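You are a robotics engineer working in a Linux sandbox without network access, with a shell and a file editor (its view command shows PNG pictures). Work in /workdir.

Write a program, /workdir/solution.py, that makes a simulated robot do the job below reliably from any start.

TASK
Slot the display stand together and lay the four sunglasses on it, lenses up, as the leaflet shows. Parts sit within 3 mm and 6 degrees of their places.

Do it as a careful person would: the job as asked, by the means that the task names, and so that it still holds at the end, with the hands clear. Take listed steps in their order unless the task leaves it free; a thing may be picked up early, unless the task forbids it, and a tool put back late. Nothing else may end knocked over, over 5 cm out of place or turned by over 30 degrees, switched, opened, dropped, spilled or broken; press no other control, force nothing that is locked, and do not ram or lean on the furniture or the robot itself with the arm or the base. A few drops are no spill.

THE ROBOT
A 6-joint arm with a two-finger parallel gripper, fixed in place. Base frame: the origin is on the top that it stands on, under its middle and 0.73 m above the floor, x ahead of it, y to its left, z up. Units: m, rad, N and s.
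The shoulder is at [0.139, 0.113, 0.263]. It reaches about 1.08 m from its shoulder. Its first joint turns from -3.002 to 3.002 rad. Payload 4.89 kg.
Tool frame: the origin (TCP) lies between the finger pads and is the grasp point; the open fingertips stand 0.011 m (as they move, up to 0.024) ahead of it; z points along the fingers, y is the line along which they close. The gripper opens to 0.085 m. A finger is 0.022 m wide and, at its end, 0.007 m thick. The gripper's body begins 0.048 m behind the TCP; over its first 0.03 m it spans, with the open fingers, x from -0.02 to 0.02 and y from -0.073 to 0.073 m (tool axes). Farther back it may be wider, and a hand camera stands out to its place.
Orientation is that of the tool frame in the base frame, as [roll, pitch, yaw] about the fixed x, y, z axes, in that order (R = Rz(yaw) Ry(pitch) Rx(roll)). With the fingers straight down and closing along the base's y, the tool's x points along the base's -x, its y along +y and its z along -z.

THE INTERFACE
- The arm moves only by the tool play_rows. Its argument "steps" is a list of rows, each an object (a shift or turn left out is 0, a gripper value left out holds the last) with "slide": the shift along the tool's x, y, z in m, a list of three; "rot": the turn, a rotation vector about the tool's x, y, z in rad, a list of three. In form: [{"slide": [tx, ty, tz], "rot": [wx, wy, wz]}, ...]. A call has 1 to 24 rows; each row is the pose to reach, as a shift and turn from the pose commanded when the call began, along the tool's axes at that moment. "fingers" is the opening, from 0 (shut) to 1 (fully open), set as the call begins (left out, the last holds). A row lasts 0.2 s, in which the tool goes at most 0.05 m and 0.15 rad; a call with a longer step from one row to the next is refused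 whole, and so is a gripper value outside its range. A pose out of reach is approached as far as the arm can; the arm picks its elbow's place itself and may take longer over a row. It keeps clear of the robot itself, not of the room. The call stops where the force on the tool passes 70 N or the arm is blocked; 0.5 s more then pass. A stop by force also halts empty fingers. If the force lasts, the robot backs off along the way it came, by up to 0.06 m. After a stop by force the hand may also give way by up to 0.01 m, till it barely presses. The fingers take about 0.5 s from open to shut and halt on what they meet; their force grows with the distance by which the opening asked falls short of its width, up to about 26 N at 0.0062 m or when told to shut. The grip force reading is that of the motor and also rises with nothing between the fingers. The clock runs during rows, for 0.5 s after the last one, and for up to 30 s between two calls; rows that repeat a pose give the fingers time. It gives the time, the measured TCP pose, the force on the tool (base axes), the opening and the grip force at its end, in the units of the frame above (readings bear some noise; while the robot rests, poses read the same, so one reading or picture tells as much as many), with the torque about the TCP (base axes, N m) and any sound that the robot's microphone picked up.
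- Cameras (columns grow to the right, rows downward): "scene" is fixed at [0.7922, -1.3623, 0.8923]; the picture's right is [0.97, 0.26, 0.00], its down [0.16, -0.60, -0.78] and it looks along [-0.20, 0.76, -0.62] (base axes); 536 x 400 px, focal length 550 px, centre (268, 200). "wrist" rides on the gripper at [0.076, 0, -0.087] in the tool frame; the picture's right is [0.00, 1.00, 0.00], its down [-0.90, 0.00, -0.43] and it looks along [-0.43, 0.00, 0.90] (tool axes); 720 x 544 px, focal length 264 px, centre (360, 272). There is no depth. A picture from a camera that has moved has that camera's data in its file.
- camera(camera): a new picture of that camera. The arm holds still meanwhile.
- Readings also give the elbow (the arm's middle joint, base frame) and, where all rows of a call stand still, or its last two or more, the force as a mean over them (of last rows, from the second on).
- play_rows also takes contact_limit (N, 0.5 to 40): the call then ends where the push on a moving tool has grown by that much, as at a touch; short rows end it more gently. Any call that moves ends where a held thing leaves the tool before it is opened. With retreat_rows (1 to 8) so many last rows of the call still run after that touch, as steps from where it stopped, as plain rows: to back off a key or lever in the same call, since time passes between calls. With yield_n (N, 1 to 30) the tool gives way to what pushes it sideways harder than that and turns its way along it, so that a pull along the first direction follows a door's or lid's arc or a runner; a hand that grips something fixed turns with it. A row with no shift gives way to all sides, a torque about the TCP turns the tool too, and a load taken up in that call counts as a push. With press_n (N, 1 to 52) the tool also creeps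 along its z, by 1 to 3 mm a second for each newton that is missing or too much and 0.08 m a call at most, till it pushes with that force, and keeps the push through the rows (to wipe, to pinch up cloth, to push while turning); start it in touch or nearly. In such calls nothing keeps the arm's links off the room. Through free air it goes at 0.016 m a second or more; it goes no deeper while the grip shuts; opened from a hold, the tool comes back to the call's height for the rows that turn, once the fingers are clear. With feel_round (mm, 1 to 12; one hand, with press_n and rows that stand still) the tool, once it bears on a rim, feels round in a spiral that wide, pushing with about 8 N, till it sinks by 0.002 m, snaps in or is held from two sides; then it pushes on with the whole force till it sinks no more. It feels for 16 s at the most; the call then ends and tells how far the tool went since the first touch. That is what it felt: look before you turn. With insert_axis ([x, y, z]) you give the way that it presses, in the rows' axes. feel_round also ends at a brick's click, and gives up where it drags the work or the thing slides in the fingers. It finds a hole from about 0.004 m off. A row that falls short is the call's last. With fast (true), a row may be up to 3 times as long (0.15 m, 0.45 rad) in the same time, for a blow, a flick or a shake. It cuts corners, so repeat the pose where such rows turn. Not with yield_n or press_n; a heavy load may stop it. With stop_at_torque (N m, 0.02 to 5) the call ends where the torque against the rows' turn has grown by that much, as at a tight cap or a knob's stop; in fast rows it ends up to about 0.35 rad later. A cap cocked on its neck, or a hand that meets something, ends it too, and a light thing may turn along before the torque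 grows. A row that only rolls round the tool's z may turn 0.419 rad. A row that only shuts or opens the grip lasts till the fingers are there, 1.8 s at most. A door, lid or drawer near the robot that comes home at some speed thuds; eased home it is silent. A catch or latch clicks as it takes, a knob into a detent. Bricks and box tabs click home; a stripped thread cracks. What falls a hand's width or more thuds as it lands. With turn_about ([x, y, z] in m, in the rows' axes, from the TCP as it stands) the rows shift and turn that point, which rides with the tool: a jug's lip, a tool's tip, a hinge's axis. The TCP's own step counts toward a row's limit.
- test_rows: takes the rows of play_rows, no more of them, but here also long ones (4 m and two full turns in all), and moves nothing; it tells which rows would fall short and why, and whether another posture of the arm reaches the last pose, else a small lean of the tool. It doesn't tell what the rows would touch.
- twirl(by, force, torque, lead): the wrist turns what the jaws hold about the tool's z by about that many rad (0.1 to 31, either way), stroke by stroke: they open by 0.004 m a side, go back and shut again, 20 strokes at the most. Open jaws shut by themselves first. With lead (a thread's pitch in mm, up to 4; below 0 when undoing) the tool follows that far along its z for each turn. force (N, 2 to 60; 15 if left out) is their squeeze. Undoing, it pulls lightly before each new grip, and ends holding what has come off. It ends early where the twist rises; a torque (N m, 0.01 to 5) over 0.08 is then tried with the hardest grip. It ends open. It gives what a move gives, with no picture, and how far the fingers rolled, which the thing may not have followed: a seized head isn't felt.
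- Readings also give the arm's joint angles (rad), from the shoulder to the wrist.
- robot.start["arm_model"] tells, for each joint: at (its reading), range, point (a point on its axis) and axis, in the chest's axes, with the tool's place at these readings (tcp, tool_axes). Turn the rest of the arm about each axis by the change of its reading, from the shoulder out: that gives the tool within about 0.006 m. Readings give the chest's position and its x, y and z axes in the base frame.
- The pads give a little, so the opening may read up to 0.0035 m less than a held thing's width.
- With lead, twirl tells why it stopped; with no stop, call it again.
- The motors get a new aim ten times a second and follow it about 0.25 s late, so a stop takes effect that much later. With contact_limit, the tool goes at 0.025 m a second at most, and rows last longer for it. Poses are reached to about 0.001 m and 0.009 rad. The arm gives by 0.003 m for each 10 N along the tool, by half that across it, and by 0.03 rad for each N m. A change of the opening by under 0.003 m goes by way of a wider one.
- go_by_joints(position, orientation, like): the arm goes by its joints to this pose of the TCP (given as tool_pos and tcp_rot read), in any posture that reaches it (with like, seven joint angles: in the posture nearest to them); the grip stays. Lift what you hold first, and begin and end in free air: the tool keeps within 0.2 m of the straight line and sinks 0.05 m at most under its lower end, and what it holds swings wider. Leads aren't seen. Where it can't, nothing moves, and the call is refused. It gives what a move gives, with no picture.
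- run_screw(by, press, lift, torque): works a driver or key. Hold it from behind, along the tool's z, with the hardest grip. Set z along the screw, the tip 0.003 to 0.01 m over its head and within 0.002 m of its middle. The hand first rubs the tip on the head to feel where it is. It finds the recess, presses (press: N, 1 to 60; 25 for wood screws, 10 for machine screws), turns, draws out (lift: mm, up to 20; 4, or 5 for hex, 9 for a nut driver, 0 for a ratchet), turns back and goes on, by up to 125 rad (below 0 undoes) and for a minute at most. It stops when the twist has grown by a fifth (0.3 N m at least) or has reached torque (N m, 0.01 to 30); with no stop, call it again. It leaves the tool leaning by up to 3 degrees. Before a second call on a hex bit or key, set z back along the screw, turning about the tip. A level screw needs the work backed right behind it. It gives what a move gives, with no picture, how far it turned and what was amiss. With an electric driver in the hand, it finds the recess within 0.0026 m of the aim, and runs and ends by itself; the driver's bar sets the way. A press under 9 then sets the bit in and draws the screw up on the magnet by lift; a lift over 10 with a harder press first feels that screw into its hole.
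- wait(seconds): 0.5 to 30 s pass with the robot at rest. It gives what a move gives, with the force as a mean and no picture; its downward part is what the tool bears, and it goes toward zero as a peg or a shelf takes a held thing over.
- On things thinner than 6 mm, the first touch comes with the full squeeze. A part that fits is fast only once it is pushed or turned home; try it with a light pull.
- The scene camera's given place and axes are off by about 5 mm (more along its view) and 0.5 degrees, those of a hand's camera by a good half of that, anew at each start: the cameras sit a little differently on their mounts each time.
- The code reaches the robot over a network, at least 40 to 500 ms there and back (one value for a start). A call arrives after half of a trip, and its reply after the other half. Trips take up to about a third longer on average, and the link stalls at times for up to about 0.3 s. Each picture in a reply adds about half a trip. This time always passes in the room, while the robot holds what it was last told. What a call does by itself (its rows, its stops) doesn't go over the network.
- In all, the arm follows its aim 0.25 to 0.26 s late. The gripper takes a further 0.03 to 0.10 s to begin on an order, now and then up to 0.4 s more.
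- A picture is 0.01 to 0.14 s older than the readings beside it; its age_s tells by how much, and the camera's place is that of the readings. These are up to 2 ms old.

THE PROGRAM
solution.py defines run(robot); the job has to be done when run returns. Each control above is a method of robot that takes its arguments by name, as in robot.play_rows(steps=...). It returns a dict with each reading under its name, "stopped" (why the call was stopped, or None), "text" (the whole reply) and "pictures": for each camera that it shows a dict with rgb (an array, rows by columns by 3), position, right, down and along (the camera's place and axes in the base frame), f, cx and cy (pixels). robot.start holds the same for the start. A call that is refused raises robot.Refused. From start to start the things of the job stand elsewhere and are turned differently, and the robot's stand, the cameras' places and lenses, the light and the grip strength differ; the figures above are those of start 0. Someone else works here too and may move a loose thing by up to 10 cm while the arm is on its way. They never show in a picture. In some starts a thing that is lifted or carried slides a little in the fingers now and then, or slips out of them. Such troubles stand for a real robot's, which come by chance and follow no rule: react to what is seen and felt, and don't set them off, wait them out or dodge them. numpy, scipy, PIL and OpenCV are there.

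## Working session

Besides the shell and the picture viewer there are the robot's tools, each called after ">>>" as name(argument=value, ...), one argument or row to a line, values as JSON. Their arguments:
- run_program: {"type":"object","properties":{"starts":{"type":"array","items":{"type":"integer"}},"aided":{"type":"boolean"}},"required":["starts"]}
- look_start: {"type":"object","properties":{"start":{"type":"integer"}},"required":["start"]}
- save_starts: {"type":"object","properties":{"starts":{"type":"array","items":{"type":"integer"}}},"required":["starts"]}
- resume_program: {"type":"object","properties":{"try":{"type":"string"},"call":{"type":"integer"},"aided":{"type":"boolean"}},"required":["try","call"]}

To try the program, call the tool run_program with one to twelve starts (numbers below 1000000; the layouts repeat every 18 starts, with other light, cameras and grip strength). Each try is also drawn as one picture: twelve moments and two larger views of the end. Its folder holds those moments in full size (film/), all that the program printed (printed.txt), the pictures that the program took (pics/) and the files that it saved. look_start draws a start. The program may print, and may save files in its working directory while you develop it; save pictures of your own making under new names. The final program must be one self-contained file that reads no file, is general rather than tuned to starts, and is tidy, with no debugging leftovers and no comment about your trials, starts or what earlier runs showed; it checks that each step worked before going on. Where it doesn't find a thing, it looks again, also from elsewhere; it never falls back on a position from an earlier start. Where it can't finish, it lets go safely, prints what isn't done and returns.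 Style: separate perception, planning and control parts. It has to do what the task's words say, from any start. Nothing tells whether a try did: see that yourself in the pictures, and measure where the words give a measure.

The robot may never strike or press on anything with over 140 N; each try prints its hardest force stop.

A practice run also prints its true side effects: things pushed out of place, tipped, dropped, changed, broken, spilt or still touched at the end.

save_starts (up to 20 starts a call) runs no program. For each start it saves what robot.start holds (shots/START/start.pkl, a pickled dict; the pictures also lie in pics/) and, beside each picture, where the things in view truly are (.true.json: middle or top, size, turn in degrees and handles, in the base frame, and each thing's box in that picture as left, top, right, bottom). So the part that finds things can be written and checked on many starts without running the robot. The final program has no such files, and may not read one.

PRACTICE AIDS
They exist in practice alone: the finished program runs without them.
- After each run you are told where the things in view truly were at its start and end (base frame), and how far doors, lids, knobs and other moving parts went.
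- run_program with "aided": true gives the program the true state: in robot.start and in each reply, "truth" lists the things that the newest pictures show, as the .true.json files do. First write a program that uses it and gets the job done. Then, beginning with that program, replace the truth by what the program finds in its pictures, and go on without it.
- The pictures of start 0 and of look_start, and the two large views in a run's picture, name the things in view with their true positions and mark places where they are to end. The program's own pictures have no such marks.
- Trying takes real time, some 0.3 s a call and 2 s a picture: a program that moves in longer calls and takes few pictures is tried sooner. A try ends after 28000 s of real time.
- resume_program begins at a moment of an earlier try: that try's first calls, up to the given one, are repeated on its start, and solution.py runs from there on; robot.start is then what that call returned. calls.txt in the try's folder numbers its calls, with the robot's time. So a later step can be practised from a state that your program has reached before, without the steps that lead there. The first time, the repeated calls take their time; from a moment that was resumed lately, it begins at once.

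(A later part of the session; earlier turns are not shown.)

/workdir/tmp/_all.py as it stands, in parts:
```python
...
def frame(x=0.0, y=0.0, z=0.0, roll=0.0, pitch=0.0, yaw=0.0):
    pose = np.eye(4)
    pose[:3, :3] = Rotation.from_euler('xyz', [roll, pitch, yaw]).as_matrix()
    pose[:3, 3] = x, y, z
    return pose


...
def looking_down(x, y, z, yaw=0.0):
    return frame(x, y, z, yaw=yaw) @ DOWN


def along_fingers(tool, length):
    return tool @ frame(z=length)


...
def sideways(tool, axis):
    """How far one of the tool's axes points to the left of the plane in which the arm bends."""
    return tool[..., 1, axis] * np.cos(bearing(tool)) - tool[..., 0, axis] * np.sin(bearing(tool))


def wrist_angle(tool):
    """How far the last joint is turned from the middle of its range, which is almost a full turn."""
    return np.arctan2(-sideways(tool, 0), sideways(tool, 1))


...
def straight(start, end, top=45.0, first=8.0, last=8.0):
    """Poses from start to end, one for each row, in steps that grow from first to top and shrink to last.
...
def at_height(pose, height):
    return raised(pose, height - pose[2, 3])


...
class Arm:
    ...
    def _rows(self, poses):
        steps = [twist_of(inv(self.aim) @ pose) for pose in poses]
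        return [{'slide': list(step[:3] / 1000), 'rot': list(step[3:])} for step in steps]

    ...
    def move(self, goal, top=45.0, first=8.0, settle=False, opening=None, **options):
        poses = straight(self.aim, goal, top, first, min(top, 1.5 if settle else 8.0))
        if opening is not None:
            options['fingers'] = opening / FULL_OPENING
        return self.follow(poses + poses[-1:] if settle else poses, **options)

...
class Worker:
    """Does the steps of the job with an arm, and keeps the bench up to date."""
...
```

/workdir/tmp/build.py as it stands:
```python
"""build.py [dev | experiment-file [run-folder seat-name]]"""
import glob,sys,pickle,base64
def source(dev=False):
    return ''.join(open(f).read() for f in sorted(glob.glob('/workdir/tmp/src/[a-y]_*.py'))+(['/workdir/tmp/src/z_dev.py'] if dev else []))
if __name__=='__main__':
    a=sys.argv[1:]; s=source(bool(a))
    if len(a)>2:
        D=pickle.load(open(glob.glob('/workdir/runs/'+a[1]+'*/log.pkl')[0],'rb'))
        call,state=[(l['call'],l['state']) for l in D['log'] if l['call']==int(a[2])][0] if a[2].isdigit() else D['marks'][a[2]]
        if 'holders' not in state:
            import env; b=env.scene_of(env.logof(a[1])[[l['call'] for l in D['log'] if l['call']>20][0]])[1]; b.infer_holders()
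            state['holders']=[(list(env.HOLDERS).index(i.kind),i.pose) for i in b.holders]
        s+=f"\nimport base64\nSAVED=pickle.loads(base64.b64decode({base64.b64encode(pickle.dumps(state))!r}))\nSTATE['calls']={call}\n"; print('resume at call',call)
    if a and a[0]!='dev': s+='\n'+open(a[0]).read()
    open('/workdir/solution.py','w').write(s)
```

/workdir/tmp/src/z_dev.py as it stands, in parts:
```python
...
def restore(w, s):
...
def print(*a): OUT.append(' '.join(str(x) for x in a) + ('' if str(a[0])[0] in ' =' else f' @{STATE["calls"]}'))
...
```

```bash
cd /workdir/tmp; cat > e11.py <<'E'
def experiment(robot):
    w = Worker(robot); restore(w, SAVED); arm = w.arm
    arm.move(looking_down(450, -300, 130))
    for a in (-0.9, -1.05, -1.22, -1.4):
        for roll in (np.pi / 2, -np.pi / 2):
            goal = frame(680, 230, 14, yaw=a) @ frame(pitch=-np.pi / 2) @ frame(yaw=roll)
            over = at_height(goal, 130)
            poses = straight(arm.aim, over, 300, 300, 300) + [goal, along_fingers(goal, -45)]
            t = robot.test_rows(steps=arm._rows(poses))['text']
            builtins.print(a, roll > 0, round(wrist_angle(goal), 2), round(sideways(goal, 2), 2), len(poses), 'ok' if 'fall short' not in t else t[17:190])
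E
python3 build.py e11.py 034_start56 137
```

```text
resume at call 137
```

>>> resume_program(
  try="034_start56",
  call=137,
)

```text
start 56: the program ran to its end; ended at 304 s after 9 calls; force stops 0; side effects: none; picture: runs/037_start56/film.png
truly, at the start (base frame, m): stand base middle [0.435, -0.34, 0.009], turned 89.0 degrees; stepped cheek middle [0.422, -0.014, 0.057], turned 89.0 degrees; forked post middle [0.595, -0.01, 0.075], turned 89.0 degrees; stepped cheek middle [0.423, 0.022, 0.057], turned 89.0 degrees; forked post middle [0.596, 0.046, 0.075], turned 89.0 degrees; mirror sign middle [0.441, 0.059, 0.054], turned 179.0 degrees; front rail middle [0.535, -0.669, 0.018], turned 180.0 degrees; shelf board middle [0.534, -0.576, 0.015], turned 178.0 degrees; white sunglasses middle [0.518, -0.125, 0.013], turned 177.0 degrees; front rail middle [0.363, -0.668, 0.018], turned 180.0 degrees; shelf board middle [0.348, -0.569, 0.015], turned 178.0 degrees; green sunglasses middle [0.34, -0.204, 0.013], turned 172.0 degrees; front rail middle [0.536, -0.633, 0.018], turned 180.0 degrees; shelf board middle [0.537, -0.496, 0.015], turned 178.0 degrees; purple sunglasses middle [0.546, -0.189, 0.013], turned -171.0 degrees; front rail middle [0.364, -0.632, 0.018], turned 180.0 degrees
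truly, at the end (base frame, m): stand base middle [0.435, -0.34, 0.009], turned 89.0 degrees; stepped cheek middle [0.446, -0.29, 0.057], turned 89.0 degrees; forked post middle [0.595, -0.01, 0.075], turned 89.0 degrees; stepped cheek middle [0.444, -0.39, 0.057], turned 89.0 degrees; forked post middle [0.596, 0.046, 0.075], turned 89.0 degrees; mirror sign middle [0.441, 0.059, 0.054], turned 179.0 degrees; front rail middle [0.535, -0.669, 0.018], turned 180.0 degrees; shelf board middle [0.534, -0.576, 0.015], turned 178.0 degrees; white sunglasses middle [0.518, -0.125, 0.013], turned 177.0 degrees; front rail middle [0.452, -0.354, 0.08], turned 74.0 degrees; shelf board middle [0.348, -0.569, 0.015], turned 178.0 degrees; green sunglasses middle [0.34, -0.204, 0.013], turned 172.0 degrees; front rail middle [0.565, -0.341, 0.038], turned 89.0 degrees; shelf board middle [0.537, -0.496, 0.015], turned 178.0 degrees; purple sunglasses middle [0.546, -0.189, 0.013], turned -171.0 degrees; front rail middle [0.502, -0.34, 0.06], turned 89.0 degrees
-0.9 True -1.57 0.7 6 ok
-0.9 False 1.57 0.7 6 ok
-1.05 True -1.57 0.78 6 ok
-1.05 False 1.57 0.78 6 ok
-1.22 True -1.57 0.86 6 ok
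-1.22 False 1.57 0.86 6 ok
-1.4 True -1.57 0.93 7 ok
-1.4 False 1.57 0.93 6 ok
end calls 146 clock None cpu 1 @146
```

```bash
cd /workdir/tmp && wc -l src/*.py && cat build.py && cat src/a_geometry.py
```

```text
  317 src/a_geometry.py
  389 src/b_perception.py
  290 src/c_bench.py
  352 src/d_planning.py
  507 src/e_control.py
   30 src/f_job.py
  108 src/z_dev.py
 1993 total
"""build.py [dev | experiment-file [run-folder seat-name]]"""
import glob,sys,pickle,base64
def source(dev=False):
    return ''.join(open(f).read() for f in sorted(glob.glob('/workdir/tmp/src/[a-y]_*.py'))+(['/workdir/tmp/src/z_dev.py'] if dev else []))
if __name__=='__main__':
    a=sys.argv[1:]; s=source(bool(a))
    if len(a)>2:
        D=pickle.load(open(glob.glob('/workdir/runs/'+a[1]+'*/log.pkl')[0],'rb'))
        call,state=[(l['call'],l['state']) for l in D['log'] if l['call']==int(a[2])][0] if a[2].isdigit() else D['marks'][a[2]]
        if 'holders' not in state:
            import env; b=env.scene_of(env.logof(a[1])[[l['call'] for l in D['log'] if l['call']>20][0]])[1]; b.infer_holders()
            state['holders']=[(list(env.HOLDERS).index(i.kind),i.pose) for i in b.holders]
        s+=f"\nimport base64\nSAVED=pickle.loads(base64.b64decode({base64.b64encode(pickle.dumps(state))!r}))\nSTATE['calls']={call}\n"; print('resume at call',call)
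    if a and a[0]!='dev': s+='\n'+open(a[0]).read()
    open('/workdir/solution.py','w').write(s)
"""Slots the display stand together and lays the four sunglasses on it.

Lengths are millimetres, angles radians, and a pose is a 4x4 matrix. The stand's own frame has its origin on the
table under the middle of the base, x towards the lowest step, y across the steps and z up.
"""
import copy
import functools
import itertools

import cv2
import numpy as np
from scipy.interpolate import CubicSpline
from scipy.spatial.transform import Rotation

inv = np.linalg.inv


# ======================================================================================================================
# Geometry
# ======================================================================================================================

def frame(x=0.0, y=0.0, z=0.0, roll=0.0, pitch=0.0, yaw=0.0):
    pose = np.eye(4)
    pose[:3, :3] = Rotation.from_euler('xyz', [roll, pitch, yaw]).as_matrix()
    pose[:3, 3] = x, y, z
    return pose


def motion(twist):
    """The pose given by a shift and a rotation vector, or one for each row of them."""
    twist = np.asarray(twist, float)
    pose = np.tile(np.eye(4), (*twist.shape[:-1], 1, 1))
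    pose[..., :3, :3] = Rotation.from_rotvec(twist[..., 3:]).as_matrix()
    pose[..., :3, 3] = twist[..., :3]
    return pose


def twist_of(pose):
    return np.r_[pose[:3, 3], Rotation.from_matrix(pose[:3, :3]).as_rotvec()]


def carry(pose, points):
    return points @ pose[:3, :3].T + pose[:3, 3]


def heading(pose):
    return np.arctan2(pose[1, 0], pose[0, 0])


def raised(pose, height):
    return frame(z=height) @ pose


def wrapped(angle, about=0.0):
    return (angle - about + np.pi) % (2 * np.pi) - np.pi + about


def distance(a, b):
    return np.linalg.norm(a[:3, 3] - b[:3, 3])


def box(x, y, z):
    """A box as its lowest and highest corner. A single number stands for a span of that size about zero."""
    return np.array([sorted(s) if np.ndim(s) else (-s / 2, s / 2) for s in (x, y, z)], float).T


def span(middle, size):
    return middle - size / 2, middle + size / 2


def pairs(x, y):
    """The four points that are mirror images of one another."""
    return list(itertools.product((x, -x), (y, -y)))


def corners(block):
    return np.array(list(itertools.product(*block.T)))


def ticks(low, high, spacing, margin):
    margin = min(margin, 0.4 * (high - low))
    return np.linspace(low + margin, high - margin, max(2, int((high - low - 2 * margin) / spacing) + 1))


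class Solid:
    """Disjoint blocks with disjoint pockets cut into them."""

    def __init__(self, blocks, pockets=()):
        self.blocks = np.array(blocks)
        self.boxes = np.array([*blocks, *pockets])
        self.signs = np.r_[np.ones(len(blocks)), -np.ones(len(pockets))]
        self.bounds = np.array([self.blocks[:, 0].min(0), self.blocks[:, 1].max(0)])

    def contains(self, points):
        points = points[:, None]
        return ((points > self.boxes[:, 0]) & (points < self.boxes[:, 1])).all(2) @ self.signs > 0

    def thickness_between(self, eye, points):
        """How much material lies on the straight way from the eye to each point."""
        rays = points - eye
        bounds = (self.boxes - eye)[None] / np.where(abs(rays) < 1e-9, 1e-9, rays)[:, None, None]
        enter, leave = bounds.min(2).max(2).clip(0, 1), bounds.max(2).min(2).clip(0, 1)
        return (leave - enter).clip(0) @ self.signs * np.linalg.norm(rays, axis=1)

    def gap_to(self, points):
        """The least distance of the points from the blocks, negative inside."""
        outside = np.maximum(self.blocks[:, 0] - points[:, None], points[:, None] - self.blocks[:, 1])
        return (np.linalg.norm(outside.clip(0), axis=2) + outside.max(2).clip(None, 0)).min()

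    def edge_points(self, spacing=3.0):
        """Points on the edges as rows of (place, direction, normal of one face, normal of the other)."""
        rows, unit = [], np.eye(3)
        quadrants = list(itertools.product((-1, 1), repeat=2))
        for block, axis, (i, j) in itertools.product(self.boxes, range(3), itertools.product((0, 1), repeat=2)):
            a, b = (axis + 1) % 3, (axis + 2) % 3
            places = (ticks(*block[:, axis], spacing, 1.5)[:, None] * unit[axis]
                      + block[i, a] * unit[a] + block[j, b] * unit[b])
            filled = np.array([self.contains(places + 0.01 * (s * unit[a] + t * unit[b])) for s, t in quadrants]).T
            for place, around in zip(places, filled):
                if around.sum() == 1:
                    s, t = quadrants[around.argmax()]
                    rows.append((place, unit[axis], -s * unit[a], -t * unit[b]))
        return np.array(rows)

    def face_points(self, spacing=8.0, margin=2.5):
        """Points on the faces as rows of (place, normal)."""
        rows = []
        for block, axis, side in itertools.product(self.blocks, range(3), (0, 1)):
            normal = np.eye(3)[axis] * (2 * side - 1)
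            axes = [[block[side, k]] if k == axis else ticks(*block[:, k], spacing, margin) for k in range(3)]
            places = np.array(list(itertools.product(*axes)))
            bare = self.contains(places - 0.01 * normal) & ~self.contains(places + 0.01 * normal)
            rows += [(place, normal) for place in places[bare]]
        return np.array(rows)

    def surface(self):
        return np.vstack([self.edge_points(5.0)[:, 0], self.face_points()[:, 0]])


class Shape:
    """What a thing looks like: its bodies as (solid, place) pairs, its edges, and patches of known colour."""

    def __init__(self, bodies, edges, patches):
        self.bodies, self.edges, self.patches = bodies, edges, patches

    @classmethod
    def plain(cls, solid, colour):
        return cls([(solid, np.eye(4))], solid.edge_points(), {colour: solid.face_points()})

    @classmethod
    def join(cls, shapes):
        colours = {colour for shape in shapes for colour in shape.patches}
        return cls([body for shape in shapes for body in shape.bodies], np.vstack([shape.edges for shape in shapes]),
                   {c: np.vstack([shape.patches[c] for shape in shapes if c in shape.patches]) for c in colours})

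    def bodies_at(self, pose):
        return [(solid, pose @ place) for solid, place in self.bodies]

    def at(self, pose):
        def moved(rows):
            rows = rows @ pose[:3, :3].T
            rows[:, 0] += pose[:3, 3]
            return rows

        return Shape(self.bodies_at(pose), moved(self.edges),
                     {colour: moved(rows) for colour, rows in self.patches.items()})


# ======================================================================================================================
# The kit
# ======================================================================================================================

STEPS = range(4)
STEP_DEPTH, STEP_RISE, LOWEST_STEP = 63.0, 22.0, 38.0
BASE_TOP, POCKET_FLOOR = 18.0, 4.0
CHEEK_X, CHEEK_Y, POST_X, POST_Y = 10.0, 50.0, -133.1, 72.0
NOTCH_X, TAB_X = 120.5, 91.4
GLASSES_AT_REST = frame(z=13, pitch=-0.075)


def step_top(step):
    return LOWEST_STEP + STEP_RISE * step


def base_shape():
    depth = POCKET_FLOOR, BASE_TOP
    grooves = [box(span(CHEEK_X, 257.5), span(side * CHEEK_Y, 6.8), depth) for side in (-1, 1)]
    holes = [box(span(POST_X, 14.8), span(side * POST_Y, 14.8), depth) for side in (-1, 1)]
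    return Shape.plain(Solid([box(296, 180, (0, BASE_TOP))], grooves + holes), 'walnut')


def cheek_shape():
    blocks, notches = [], []
    for step in STEPS:
        back, top = STEP_DEPTH * step, step_top(step) - 57
        blocks.append(box((127.9 - back, -128 if step == 3 else 127.9 - back - STEP_DEPTH), 6, (-53, top)))
        blocks.append(box(span(TAB_X - back, 16), 6, (top, top + 5.5)))
        notches.append(box(span(NOTCH_X - back, 6.8), 6, (top - 7, top)))
    return Shape.plain(Solid(blocks, notches), 'birch')


def sign_shape():
    """The sign, as long as its rounded corners make it look from above."""
    solid = Solid([box(188.4, 4, 100)], [box(span(side * POST_Y, 14.8), 4, (-50, -41)) for side in (-1, 1)])
    faces = solid.face_points()
    beside_mirror = (abs(faces[:, 0, 0]) > 66) | (faces[:, 0, 2] > 46)
    return Shape([(solid, np.eye(4))], solid.edge_points(), {'teal': faces[beside_mirror]})


def glasses_shape(colour):
    """Folded sunglasses at rest on the plane z = 0, lenses up: x along the frame, y from the brow to the nose."""
    lens = np.array([(11, -5), (11.5, 3.2), (15.4, 11.3), (24.8, 15.3), (38.6, 15.6), (51.8, 11.9), (56.8, 0.9),
                     (56.5, -7.5), (52.3, -11.2), (42, -12.6), (28, -12.5), (15.6, -11.3)])
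    rim = np.array([(7, -6.1), (8.9, 3.9), (13.7, 13.2), (24.4, 17.5), (38.9, 17.8), (53.2, 13.7), (59.4, 1.5),
                    (60.5, -8.9), (54.2, -16.3), (42.3, -18.3), (27.7, -18.3), (13.4, -16.2)])

    def both_sides(outline, at):
        x, y = CubicSpline(np.arange(13), np.vstack([outline, outline[:1]]), bc_type='periodic')(at).T
        return np.vstack([np.c_[side * x, y, 7.9 - 2.5 * (x / 50) ** 2] for side in (-1, 1)])

    def facing_up(*columns):
        return np.stack([*columns, np.tile((0.0, 0.0, 1.0), (len(columns[0]), 1))], 1)

    around, brow = np.arange(0, 12, 0.25), np.arange(8.25, 11, 0.25)
    places, ahead = (np.vstack([both_sides(lens, around + d), both_sides(rim, brow + d)]) for d in (0, 0.01))
    tangents = (ahead - places) / np.linalg.norm(ahead - places, axis=1, keepdims=True)
    band = both_sides((lens + rim) / 2, np.r_[around[::3], brow]) + (0, 0, 1)
    glass = both_sides(0.7 * lens + 0.3 * lens.mean(0), around[::4])
    solid = Solid([box(137, (-18, -6), (-11, 4)), box(118, (-6, 17.5), (-9, 4))])
    shape = Shape([(solid, np.eye(4))], facing_up(places, tangents, facing_up(places)[:, 1]),
                  {colour: facing_up(band), 'black': facing_up(glass)})
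    return shape.at(GLASSES_AT_REST)


def rail_shape():
    notches = [box(span(side * CHEEK_Y, 6.8), 6, (-14, -7)) for side in (-1, 1)]
    return Shape.plain(Solid([box(156, 6, 28)], notches), 'teal')


def board_shape():
    slots = [box(span(side * CHEEK_Y, 7), 17, 6) for side in (-1, 1)]
    return Shape.plain(Solid([box(156, 50, 6)], slots), 'birch')


def post_shape():
    return Shape.plain(Solid([box(13.6, 13.6, 145)], [box(4.8, 13.6, (54.5, 72.5))]), 'walnut')


HALF_TURNS = {'x': frame(roll=np.pi), 'y': frame(pitch=np.pi), 'z': frame(yaw=np.pi)}


class Kind:
    """A sort of thing.

    A part waits with its origin at rest_height, is held across a width along the y axis of the grip frame, and sinks
    by joint_depth when it is slotted in. It is the same after half a turn about each axis named in symmetry.
    """

    def __init__(self, name, shape, rest_height=0.0, grip=None, width=0.0, joint_depth=0.0, symmetry='',
                 in_holder=False):
        self.name, self.shape, self.rest_height = name, shape, rest_height
        self.grip, self.width, self.joint_depth, self.in_holder = grip, width, joint_depth, in_holder
        self.turns = [np.eye(4)] + [HALF_TURNS[axis] for axis in symmetry]
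        self.points = np.vstack([carry(place, solid.surface()) for solid, place in shape.bodies])
        self.middle, self.size = self.points.mean(0), np.ptp(self.points, axis=0)


BASE = Kind('base', base_shape())
CHEEK = Kind('cheek', cheek_shape(), 57, frame(-26, 0, 32), 6, 14, in_holder=True)
RAIL = Kind('rail', rail_shape(), 18, frame(z=20.5), 6, 14, 'z', in_holder=True)
BOARD = Kind('board', board_shape(), 15, frame(76, 0, 15.5), 50, 16, 'zxy')
POST = Kind('post', post_shape(), 74.5, frame(z=62, yaw=-np.pi / 2), 14, 14, 'z', in_holder=True)
SIGN = Kind('sign', sign_shape(), 54, frame(z=42), 4, 27, 'z', in_holder=True)
GLASSES = [Kind(f'{colour} sunglasses', glasses_shape(colour), 0, frame(33, -0.3, 20.5), 35, 10)
           for colour in ('white', 'green', 'purple', 'yellow')]


def holder(*blocks):
    return Kind('holder', Shape.plain(Solid(blocks), 'beech'))


# The things in which the parts come, each with the places of its parts.
HOLDERS = {
    holder(box(340, 60, (0, 12))): {RAIL: pairs(86, 18)},
    holder(*(box(340, span(y, 28), (0, 12)) for y in (-40, 40)),
           *(box(span(x, 12), 52, (0, 6)) for x in (-148, 148))): {BOARD: pairs(93, 40)},
    holder(box((-150, 191), (-46, 52), (0, 16))):
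        {CHEEK: [(0, -33.5), (0, 2.5)], SIGN: [(18, 38.7)], POST: [(172.7, -28), (172.7, 28)]},
}
TABLE_RIM = Shape.plain(Solid([box((-80, 0), 500, (-0.1, 0))]), 'grey')
TABLE_RIM.edges = TABLE_RIM.edges[TABLE_RIM.edges[:, 0, 0] == 0]


class Seat:
    """Where a part belongs in the stand's frame, and the seats of the two parts that it is slotted onto."""

    def __init__(self, name, kind, place, supports=()):
        self.name, self.kind, self.place, self.supports = name, kind, place, supports


def leaflet_seats():
    """All seats, in the order of the leaflet."""
    def across(x, step, height):
        return frame(CHEEK_X + x - STEP_DEPTH * step, 0, step_top(step) + height, yaw=-np.pi / 2)

    sides = ('first', 1), ('second', -1)
    cheeks = [Seat(f'{name} cheek', CHEEK, frame(CHEEK_X, side * CHEEK_Y, 57)) for name, side in sides]
    rails = [Seat(f'rail of step {step + 1}', RAIL, across(NOTCH_X, step, 0), cheeks) for step in STEPS]
    boards = [Seat(f'board of step {step + 1}', BOARD, across(TAB_X, step, 3), cheeks) for step in STEPS]
    posts = [Seat(f'{name} post', POST, frame(POST_X, side * POST_Y, 76.5)) for name, side in sides]
    sign = Seat('sign', SIGN, frame(POST_X, 0, 172, yaw=-np.pi / 2), posts)
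    glasses = [Seat(kind.name, kind, across(TAB_X, step, 6)) for step, kind in enumerate(GLASSES)]
    return [*cheeks, *rails, *boards, *posts, sign, *glasses]


SEATS = leaflet_seats()
KINDS = list(dict.fromkeys(seat.kind for seat in SEATS))
```

```bash
cd /workdir/tmp && cat src/b_perception.py
```

```text
# ======================================================================================================================
# Perception
# ======================================================================================================================

NOMINAL_MOUNT = np.array([[0, -0.9028, -0.43, 76.4], [1, 0, 0, 0], [0, -0.43, 0.9028, -87.8], [0, 0, 0, 1]])
GAMMA, DIRECTIONS = 2.2, 12
ANY_WAY = 5, 5, 5, 0.2, 0.2, 0.2

# Ranges of log(red / green), log(blue / green) and log brightness, all relative to the grey table.
COLOURS = {
    'walnut': ((0.15, 0.38), (-0.33, -0.04), (-1.1, 0.0)),
    'birch': ((-0.06, 0.2), (-0.45, -0.12), (-0.4, 1.2)),
    'teal': ((-1.1, -0.22), (-0.1, 0.12), (-1.3, 0.5)),
    'black': ((-0.25, 0.3), (-0.2, 0.3), (-3.0, -0.7)),
    'grey': ((-0.07, 0.07), (-0.09, 0.09), (-0.9, 0.7)),
    'white': ((-0.06, 0.06), (-0.06, 0.06), (0.25, 1.5)),
    'green': ((-1.2, -0.3), (-0.7, -0.2), (-0.6, 0.6)),
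    'purple': ((0.1, 0.6), (0.3, 1.1), (-0.6, 0.7)),
    'yellow': ((-0.02, 0.36), (-2.0, -0.52), (-0.5, 1.2)),
}


def finger_reach(opening):
    """How far the fingertips stand ahead of the tool's origin."""
    return np.sqrt(57.5 ** 2 - (opening / 2 - 5.7) ** 2) - 33.0


@functools.cache
def hand_solid(opening):
    tip, half = finger_reach(opening), opening / 2
    blocks = [box(40, 2 * max(67, half + 32), (tip - 102, tip - 66)), box(76, 90, (tip - 300, tip - 102)),
              box((38, 100), 50, (-130, -70))]
    for side in (-1, 1):
        for width, inner, outer, low, high in ((22, 0, 7.5, 0, 13), (22, 0, 12.5, 13, 28), (24, 0, 13.5, 28, 37),
                                               (32, 0, 24, 37, 44), (34, 0, 32, 44, 54), (38, 0, 38, 54, 66)):
            blocks.append(box(width, (side * (half + inner), side * (half + outer)), (tip - high, tip - low)))
    return Solid(blocks)


@functools.cache
def hand_points(opening):
    hand = hand_solid(opening)
    return np.vstack([*map(corners, hand.blocks), hand.edge_points(10.0)[::3, 0]])


class Camera:
    """What is learnt about the wrist camera on the job: how it sits on its mount, and its colour cast."""

    def __init__(self):
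        self.correction = np.eye(4)
        self.cast = np.zeros(2)


class View:
    """One wrist picture, with the maps that shapes are matched against."""

    def __init__(self, picture, opening, camera):
        self.camera = camera
        self.focal = picture['f']
        self.centre = np.array([picture['cx'], picture['cy']]) - 0.5
        self.reported = np.eye(4)
        axes = np.array([picture[name] for name in ('right', 'down', 'along')]).T
        self.reported[:3, :3] = Rotation.from_matrix(axes).as_matrix()
        self.reported[:3, 3] = 1000 * np.array(picture['position'])
        self.tool = self.reported @ inv(NOMINAL_MOUNT)
        self.hand = hand_solid(opening)
        self.image = np.asarray(picture['rgb'], np.float32)
        self.light = (self.image / 255) ** GAMMA
        logs = np.log(cv2.GaussianBlur(self.image, (0, 0), 0.8) + 16)
        self.chroma = logs[..., ::2] - logs[..., 1:2]
        self.brightness = logs.max(2) - np.median(logs[:len(logs) // 2].max(2))
        self._trace_edges(logs)
        self._maps = {}

    def _trace_edges(self, logs):
        slope_x, slope_y = (cv2.Sobel(logs, cv2.CV_32F, *order) / 8 for order in ((1, 0), (0, 1)))
        noise = np.median(np.hypot(slope_x, slope_y).max(2))
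        threshold = 1000 * max(0.02, 3.5 * noise)
        edges = cv2.Canny((1000 * slope_x).astype(np.int16), (1000 * slope_y).astype(np.int16), 0.6 * threshold,
                          threshold, L2gradient=True)
        doubled = np.angle(((slope_x + 1j * slope_y) ** 2).sum(2))
        elsewhere = [(edges == 0) | (abs(wrapped(doubled - 2 * np.pi * k / DIRECTIONS)) > 0.6) for k in range(DIRECTIONS)]
        self.edge_distance = np.array([cv2.distanceTransform(mask.astype(np.uint8), cv2.DIST_L2, 5).clip(0, 99)
                                       for mask in elsewhere], np.float16)

    @property
    def pose(self):
        return self.reported @ self.camera.correction

    def pixels(self, seen):
        """The pixels of points given in the camera's frame."""
        return seen[..., :2] / np.maximum(seen[..., 2:], 1.0) * self.focal + self.centre

    def project(self, points):
        return self.pixels(carry(inv(self.pose), points))

    def covered_by(self, bodies):
        """The pixels that (solid, pose) pairs cover, with a narrow border."""
        covered = np.zeros(self.image.shape[:2], np.uint8)
        for solid, pose in bodies:
            for block in solid.blocks:
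                seen = carry(inv(self.pose) @ pose, corners(block))
                if seen[:, 2].min() > 5:
                    cv2.fillConvexPoly(covered, cv2.convexHull(self.pixels(seen).astype(np.int32)), 1)
        return cv2.dilate(covered, np.ones((3, 3), np.uint8)) > 0

    def free_area(self):
        """Where the picture shows neither its own border nor the hand."""
        if 'free' not in self._maps:
            self._maps['free'] = np.pad(~self.covered_by([(self.hand, self.tool)])[5:-5, 5:-5], 5)
        return self._maps['free']

    def without(self, bodies):
        """The same view, with what some bodies cover left out."""
        view = copy.copy(self)
        view._maps = {**self._maps, 'free': self.free_area() & ~self.covered_by(bodies)}
        return view

    def index(self, pixels):
        rows, columns = self.image.shape[:2]
        whole = (pixels + 0.5).astype(np.int32)
        return whole[..., 1].clip(0, rows - 1), whole[..., 0].clip(0, columns - 1)

    def visible(self, points, bodies):
        """Which points show in the picture, given the (solid, pose) pairs that may hide them."""
        shown = self.free_area()[self.index(self.project(points))]
        for solid, pose in bodies:
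            local = inv(pose)
            shown[shown] = solid.thickness_between(carry(local, self.pose[:3, 3]), carry(local, points[shown])) < 0.3
        return shown

    def colour_match(self, colour, slack=0):
        """For each pixel, how well one within so many pixels of it fits a named colour, from 0 to 1."""
        if (colour, slack) not in self._maps:
            if slack:
                match = cv2.dilate(self.colour_match(colour), np.ones((2 * slack + 1,) * 2, np.uint8))
            else:
                features = np.dstack([self.chroma - self.camera.cast, self.brightness])
                low, high = np.array(COLOURS[colour]).T
                excess = np.maximum(low - features, features - high).clip(0) / (0.05, 0.05, 0.15)
                match = np.exp(-0.5 * (excess ** 2).sum(2)).astype(np.float32)
            self._maps[colour, slack] = match
        return self._maps[colour, slack]

    def nearest_edges(self, pixels, normals, reach):
        """Searches along the normals; gives the offset of the best colour step and its strength.

        Steps are located in linear light, where blur spreads them evenly to both sides.
        """
        offsets = np.arange(-reach - 1, reach + 1.01, 0.25)
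        profile = 0
        for aside in (-1, 0, 1):
            line = (pixels + aside * normals[:, ::-1] * (1, -1))[:, None] + normals[:, None] * offsets[:, None]
            profile = profile + cv2.remap(self.light, line.astype(np.float32), None, cv2.INTER_CUBIC).clip(0) / 3
        slope, strength = (np.linalg.norm(p[:, 4:] - p[:, :-4], axis=2) for p in (profile, 255 * profile ** (1 / GAMMA)))
        before, at, after, offsets = slope[:, :-2], slope[:, 1:-1], slope[:, 2:], offsets[3:-3]
        peaks = np.where((at >= before) & (at > after), strength[:, 1:-1], 0)
        best = np.arange(len(pixels)), (np.sqrt(peaks) * np.exp(-0.5 * (offsets / reach) ** 2)).argmax(1)
        fraction = 0.5 * (before - after)[best] / np.minimum((before - 2 * at + after)[best], -1e-9)
        return offsets[best[1]] + 0.25 * fraction.clip(-1, 1), peaks[best]


def learn_colour_cast(view, area):
    """The commonest tint within an area of the grey table is the camera's cast."""
    (x0, y0), (x1, y1) = area
    points = np.array(list(itertools.product(np.arange(x0, x1, 5), np.arange(y0, y1, 5), [0])))
    tints = view.chroma[view.index(view.project(points[view.visible(points, [])]))]
    crowd = (np.linalg.norm(tints[::20, None] - tints, axis=2) < 0.04).sum(1)
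    view.camera.cast = tints[np.linalg.norm(tints - tints[::20][crowd.argmax()], axis=1) < 0.06].mean(0)


class EdgeMatches:
    """The visible edge points of a posed shape, each paired with an edge in one picture."""

    def __init__(self, view, shape, pose, others, reach):
        self.view = view
        bodies = shape.bodies_at(pose) + list(others)
        points, tangents = shape.edges[:, 0], shape.edges[:, 1]
        shown = view.visible(carry(pose, points), bodies)
        pixels = view.project(carry(pose, points))
        along = view.project(carry(pose, points + 0.1 * tangents)) - pixels
        length = np.linalg.norm(along, axis=1)
        shown &= length > 0.015
        direction = abs(tangents[shown]).argmax(1)
        shares = np.bincount(direction)[direction] ** -0.5
        self.visible, self.all_shares = shown.sum(), shares.sum()
        points, pixels = points[shown], pixels[shown]
        normals = along[shown, ::-1] * (1, -1) / length[shown, None]
        offsets, strength = view.nearest_edges(pixels, normals, reach) if shown.any() else np.zeros((2, 0))
        found = strength > 5
        self.points, self.normals, self.shares = points[found], normals[found], shares[found]
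        self.targets = (pixels + normals * offsets[:, None])[found]
        self.crispness = (strength[found] / 25).clip(0, 1)
        self.weights = self.crispness * (length[shown][found] * 10).clip(0, 1)

    def residuals(self, pose):
        """Pixel errors, and their derivatives by a twist of the body and by one of the camera."""
        relative = inv(self.view.pose) @ pose
        seen = carry(relative, self.points)
        errors = ((self.view.pixels(seen) - self.targets) * self.normals).sum(1)
        depth = seen[:, 2:]
        pull = np.c_[self.normals, -(self.normals * seen[:, :2]).sum(1, keepdims=True) / depth]
        pull *= self.view.focal / depth
        local = pull @ relative[:3, :3]
        return errors, np.c_[local, np.cross(self.points, local)], -np.c_[pull, np.cross(seen, pull)]


class Fit:
    """A measured pose, with the shares of its edges that are found, that are crisp, and of patches that match."""

    def __init__(self, pose, support, crispness, tint, visible):
        self.pose, self.support, self.tint, self.visible = pose, support, tint, visible
        self.outline = (support + crispness) / 2
        self.score = self.outline * tint if visible >= 25 else 0.0

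    def good(self, least_outline):
        return self.outline > least_outline and self.score > 0.3


def tint_share(shape, pose, views, others):
    """The share of the visible patches that have the right colour, for the colour that does worst."""
    placed, shares = shape.at(pose), []
    for colour, rows in placed.patches.items():
        matches = []
        for view in views:
            sight = view.pose[:3, 3] - rows[:, 0]
            points = rows[(sight * rows[:, 1]).sum(1) > 0.25 * np.linalg.norm(sight, axis=1), 0]
            points = points[view.visible(points, placed.bodies + list(others))]
            matches += list(view.colour_match(colour)[view.index(view.project(points))])
        shares.append((sum(matches) + 0.5) / (len(matches) + 1))
    return min(shares)


def refine(shape, guess, views, freedom, others=(), reaches=(3, 2, 1.5), calibrate=False):
    """Fits a shape to the edges in the views.

    The freedom tells how far the pose may be expected to lie from the guess along and about each of its axes.
    With calibrate, the way the camera sits on its mount is fitted too.
    """
    pose, camera = guess, views[0].camera
    mount_freedom = np.repeat((5.0, 0.01), 3) if calibrate else np.zeros(6)
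    prior = 1 / np.maximum(np.r_[freedom, mount_freedom], 1e-7) ** 2
    for reach in reaches:
        matches = [EdgeMatches(view, shape, pose, others, reach) for view in views]
        weights = np.concatenate([match.weights for match in matches])
        for _ in range(5):
            errors, by_body, by_camera = map(np.concatenate, zip(*(match.residuals(pose) for match in matches)))
            jacobian = np.c_[by_body, by_camera]
            weighted = jacobian.T * weights / (1 + (errors / (0.3 * reach)) ** 2)
            offset = np.r_[twist_of(inv(guess) @ pose), twist_of(camera.correction) * calibrate]
            step = -np.linalg.solve(weighted @ jacobian + np.diag(prior), weighted @ errors + prior * offset)
            pose = pose @ motion(step[:6])
            camera.correction = camera.correction @ motion(step[6:] * calibrate)
    shares = np.concatenate([match.shares for match in matches]) * (abs(errors) < 1)
    shares /= max(sum(match.all_shares for match in matches), 1)
    return Fit(pose, shares.sum(), shares @ np.concatenate([match.crispness for match in matches]),
               tint_share(shape, pose, views, others), sum(match.visible for match in matches))


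def refine_lengthwise(shape, guess, views, freedom, others):
    """Fits a shape of which little shows where it lies along x, as when a plate is seen edge-on."""
    fits = [refine(shape, guess @ frame(x), views, freedom, others, (4, 2, 1.5)) for x in np.arange(-18, 19, 1.5)]
    return max(fits, key=lambda fit: fit.score - 0.04 * np.log1p(distance(fit.pose, guess) / 1.5))


def thinned(rows, count):
    return rows[np.random.default_rng(0).permutation(len(rows))[:count]].astype(np.float32)


def seen_from(view, poses, rows):
    """Rows of a point and some directions, in the camera's frame, for each of many poses."""
    relative = (inv(view.pose) @ poses).astype(np.float32)
    turned = [rows[:, k] @ relative[:, :3, :3].transpose(0, 2, 1) for k in range(rows.shape[1])]
    turned[0] += relative[:, None, :3, 3]
    return turned


def facing(points, normals):
    return (points * normals).sum(2) < 0


def colour_scores(shape, poses, views, tolerance):
    """For each pose, about what share of the patches fall on their colour."""
    scores, up = np.ones(len(poses)), poses[:, 2, :3].mean(0)
    for colour, rows in shape.patches.items():
        upward = rows[:, 1] @ up
        rows = np.vstack([thinned(rows[upward > 0.5], 14), thinned(rows[abs(upward) <= 0.5], 14)])
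        total, count = 0.0, 2.0
        for view in views:
            points, normals = seen_from(view, poses, rows)
            index = view.index(view.pixels(points))
            shown = view.free_area()[index] & facing(points, normals)
            slack = int(0.5 * tolerance * view.focal / max(np.median(points[:, 0, 2]), 80) + 0.5)
            total, count = total + (view.colour_match(colour, slack)[index] * shown).sum(1), count + shown.sum(1)
        scores = np.minimum(scores, total / count)
    return scores


def edge_scores(shape, poses, views, tolerance):
    """For each pose, about what share of the edges fall near an edge that runs their way."""
    direction = abs(shape.edges[:, 1]).argmax(1)
    rows = np.vstack([thinned(shape.edges[direction == k], 40) for k in range(3)])
    total, count = 0.0, 20.0
    for view in views:
        points, tangents, *normals = seen_from(view, poses, rows)
        index = view.index(view.pixels(points))
        shown = view.free_area()[index] & (facing(points, normals[0]) | facing(points, normals[1]))
        along = tangents[..., :2] * points[..., 2:] - points[..., :2] * tangents[..., 2:]
        direction = np.rint(np.arctan2(-along[..., 0], along[..., 1]) * DIRECTIONS / np.pi).astype(int) % DIRECTIONS
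        slack = 0.7 + 0.5 * tolerance * view.focal / np.maximum(points[..., 2], 40)
        near = np.exp(-0.5 * (view.edge_distance[(direction, *index)] / slack) ** 2)
        total, count = total + (near * shown).sum(1), count + shown.sum(1)
    return total / count


def scored(function, shape, poses, views, tolerance):
    chunks = np.array_split(poses, len(poses) // 4000 + 1)
    return np.concatenate([function(shape, chunk, views, tolerance) for chunk in chunks])


def unit_twist(shape, least_lever):
    """The shifts and turns that each move a shape by about a millimetre."""
    levers = [np.linalg.norm(np.delete(shape.edges[:, 0], axis, 1), axis=1).max() for axis in range(3)]
    return 1 / np.r_[1, 1, 1, np.maximum(levers, least_lever) * 0.7]


def best_poses(shape, guess, views, extent, tolerance, count):
    """The best distinct poses on a grid about the guess, whose cells move the shape by about the tolerance."""
    cell = tolerance * unit_twist(shape, 40)
    axes = [np.linspace(-size, size, 2 * int(np.ceil(size / step)) + 1) for size, step in zip(extent, cell)]
    twists = np.stack(np.meshgrid(*axes), -1).reshape(-1, 6)
    scores = scored(colour_scores, shape, guess @ motion(twists), views, tolerance)
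    keep = np.argsort(-scores)[:max((scores > 0.5).sum(), 2000)]
    twists = twists[keep]
    scores = np.sqrt(scores[keep]) * scored(edge_scores, shape, guess @ motion(twists), views, tolerance)
    found = []
    while len(found) < count and scores.max() > 0:
        best = twists[scores.argmax()]
        found.append(guess @ motion(best))
        scores[(abs(twists - best) < 2.5 * cell).all(1)] = 0
    return found, cell * (np.array(extent) > 0)


def search(shape, guess, views, extent, others=(), count=2, freedom=None):
    """Fits of a shape within an extent along and about the axes of a guess, the best first."""
    extent = np.array(extent, float)
    tolerance = np.clip(extent[:3].max() / 6, 1.2, 7)
    poses, cell = best_poses(shape, guess, views, extent, tolerance, count)
    if tolerance > 2:
        poses = [closer for pose in poses for closer in best_poses(shape, pose, views, 1.2 * cell, tolerance / 3.5, 2)[0]]
    fits = [refine(shape, pose, views, extent if freedom is None else freedom, others) for pose in poses]
    return sorted(fits, key=lambda fit: -fit.score)


def poses_on_colour(shape, views, region, rng, count=40000):
    """Random poses that put some patch of a shape at a spot in a region that has its colour in all the views."""
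    colour, patches = next(iter(shape.patches.items()))
    spots = rng.uniform(*region, (15 * count, 3))
    matches, sightings = 0.0, 0.5
    for view in views:
        index = view.index(view.project(spots))
        shown = view.free_area()[index]
        matches, sightings = matches + view.colour_match(colour, 1)[index] * shown, sightings + shown
    odds = (matches / sightings) ** 6 + 1e-12
    poses = motion(np.c_[np.zeros((count, 3)), Rotation.from_quat(rng.normal(size=(count, 4))).as_rotvec()])
    anchors = (poses[:, :3, :3] @ rng.choice(patches[:, 0], count)[..., None])[..., 0]
    poses[:, :3, 3] = rng.choice(spots, count, p=odds / odds.sum()) - anchors
    return poses


def search_any_way_up(shape, views, region, alike, others):
    """Fits of a shape that lies anyhow in a region, the best first. Alike are known bodies of the same colour.

    The best of many random poses are varied again and again, each time by less.
    """
    rng, masked = np.random.default_rng(0), [view.without(alike) for view in views]
    poses, outline = poses_on_colour(shape, masked, region, rng), thinned(shape.edges[:, 0], 60)
    for tolerance in 14 * 0.7 ** np.arange(8):
        lowest = (poses[:, 2, :3] @ outline.T).min(1) + poses[:, 2, 3]
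        scores = scored(colour_scores, shape, poses, masked, tolerance) * (lowest > -tolerance - 3)
        keep = np.argsort(-scores)[:4000]
        scores = scores[keep] * np.sqrt(scored(edge_scores, shape, poses[keep], masked, tolerance))
        best = poses[keep[np.argsort(-scores)[:200]]]
        twists = 0.4 * tolerance * unit_twist(shape, 12) * rng.normal(size=(40 * len(best), 6))
        poses = np.vstack([best, np.repeat(best, 40, 0) @ motion(twists)])
    fits = [refine(shape, pose, views, ANY_WAY, others) for pose in best[::25]]
    return sorted(fits, key=lambda fit: -fit.score)
```

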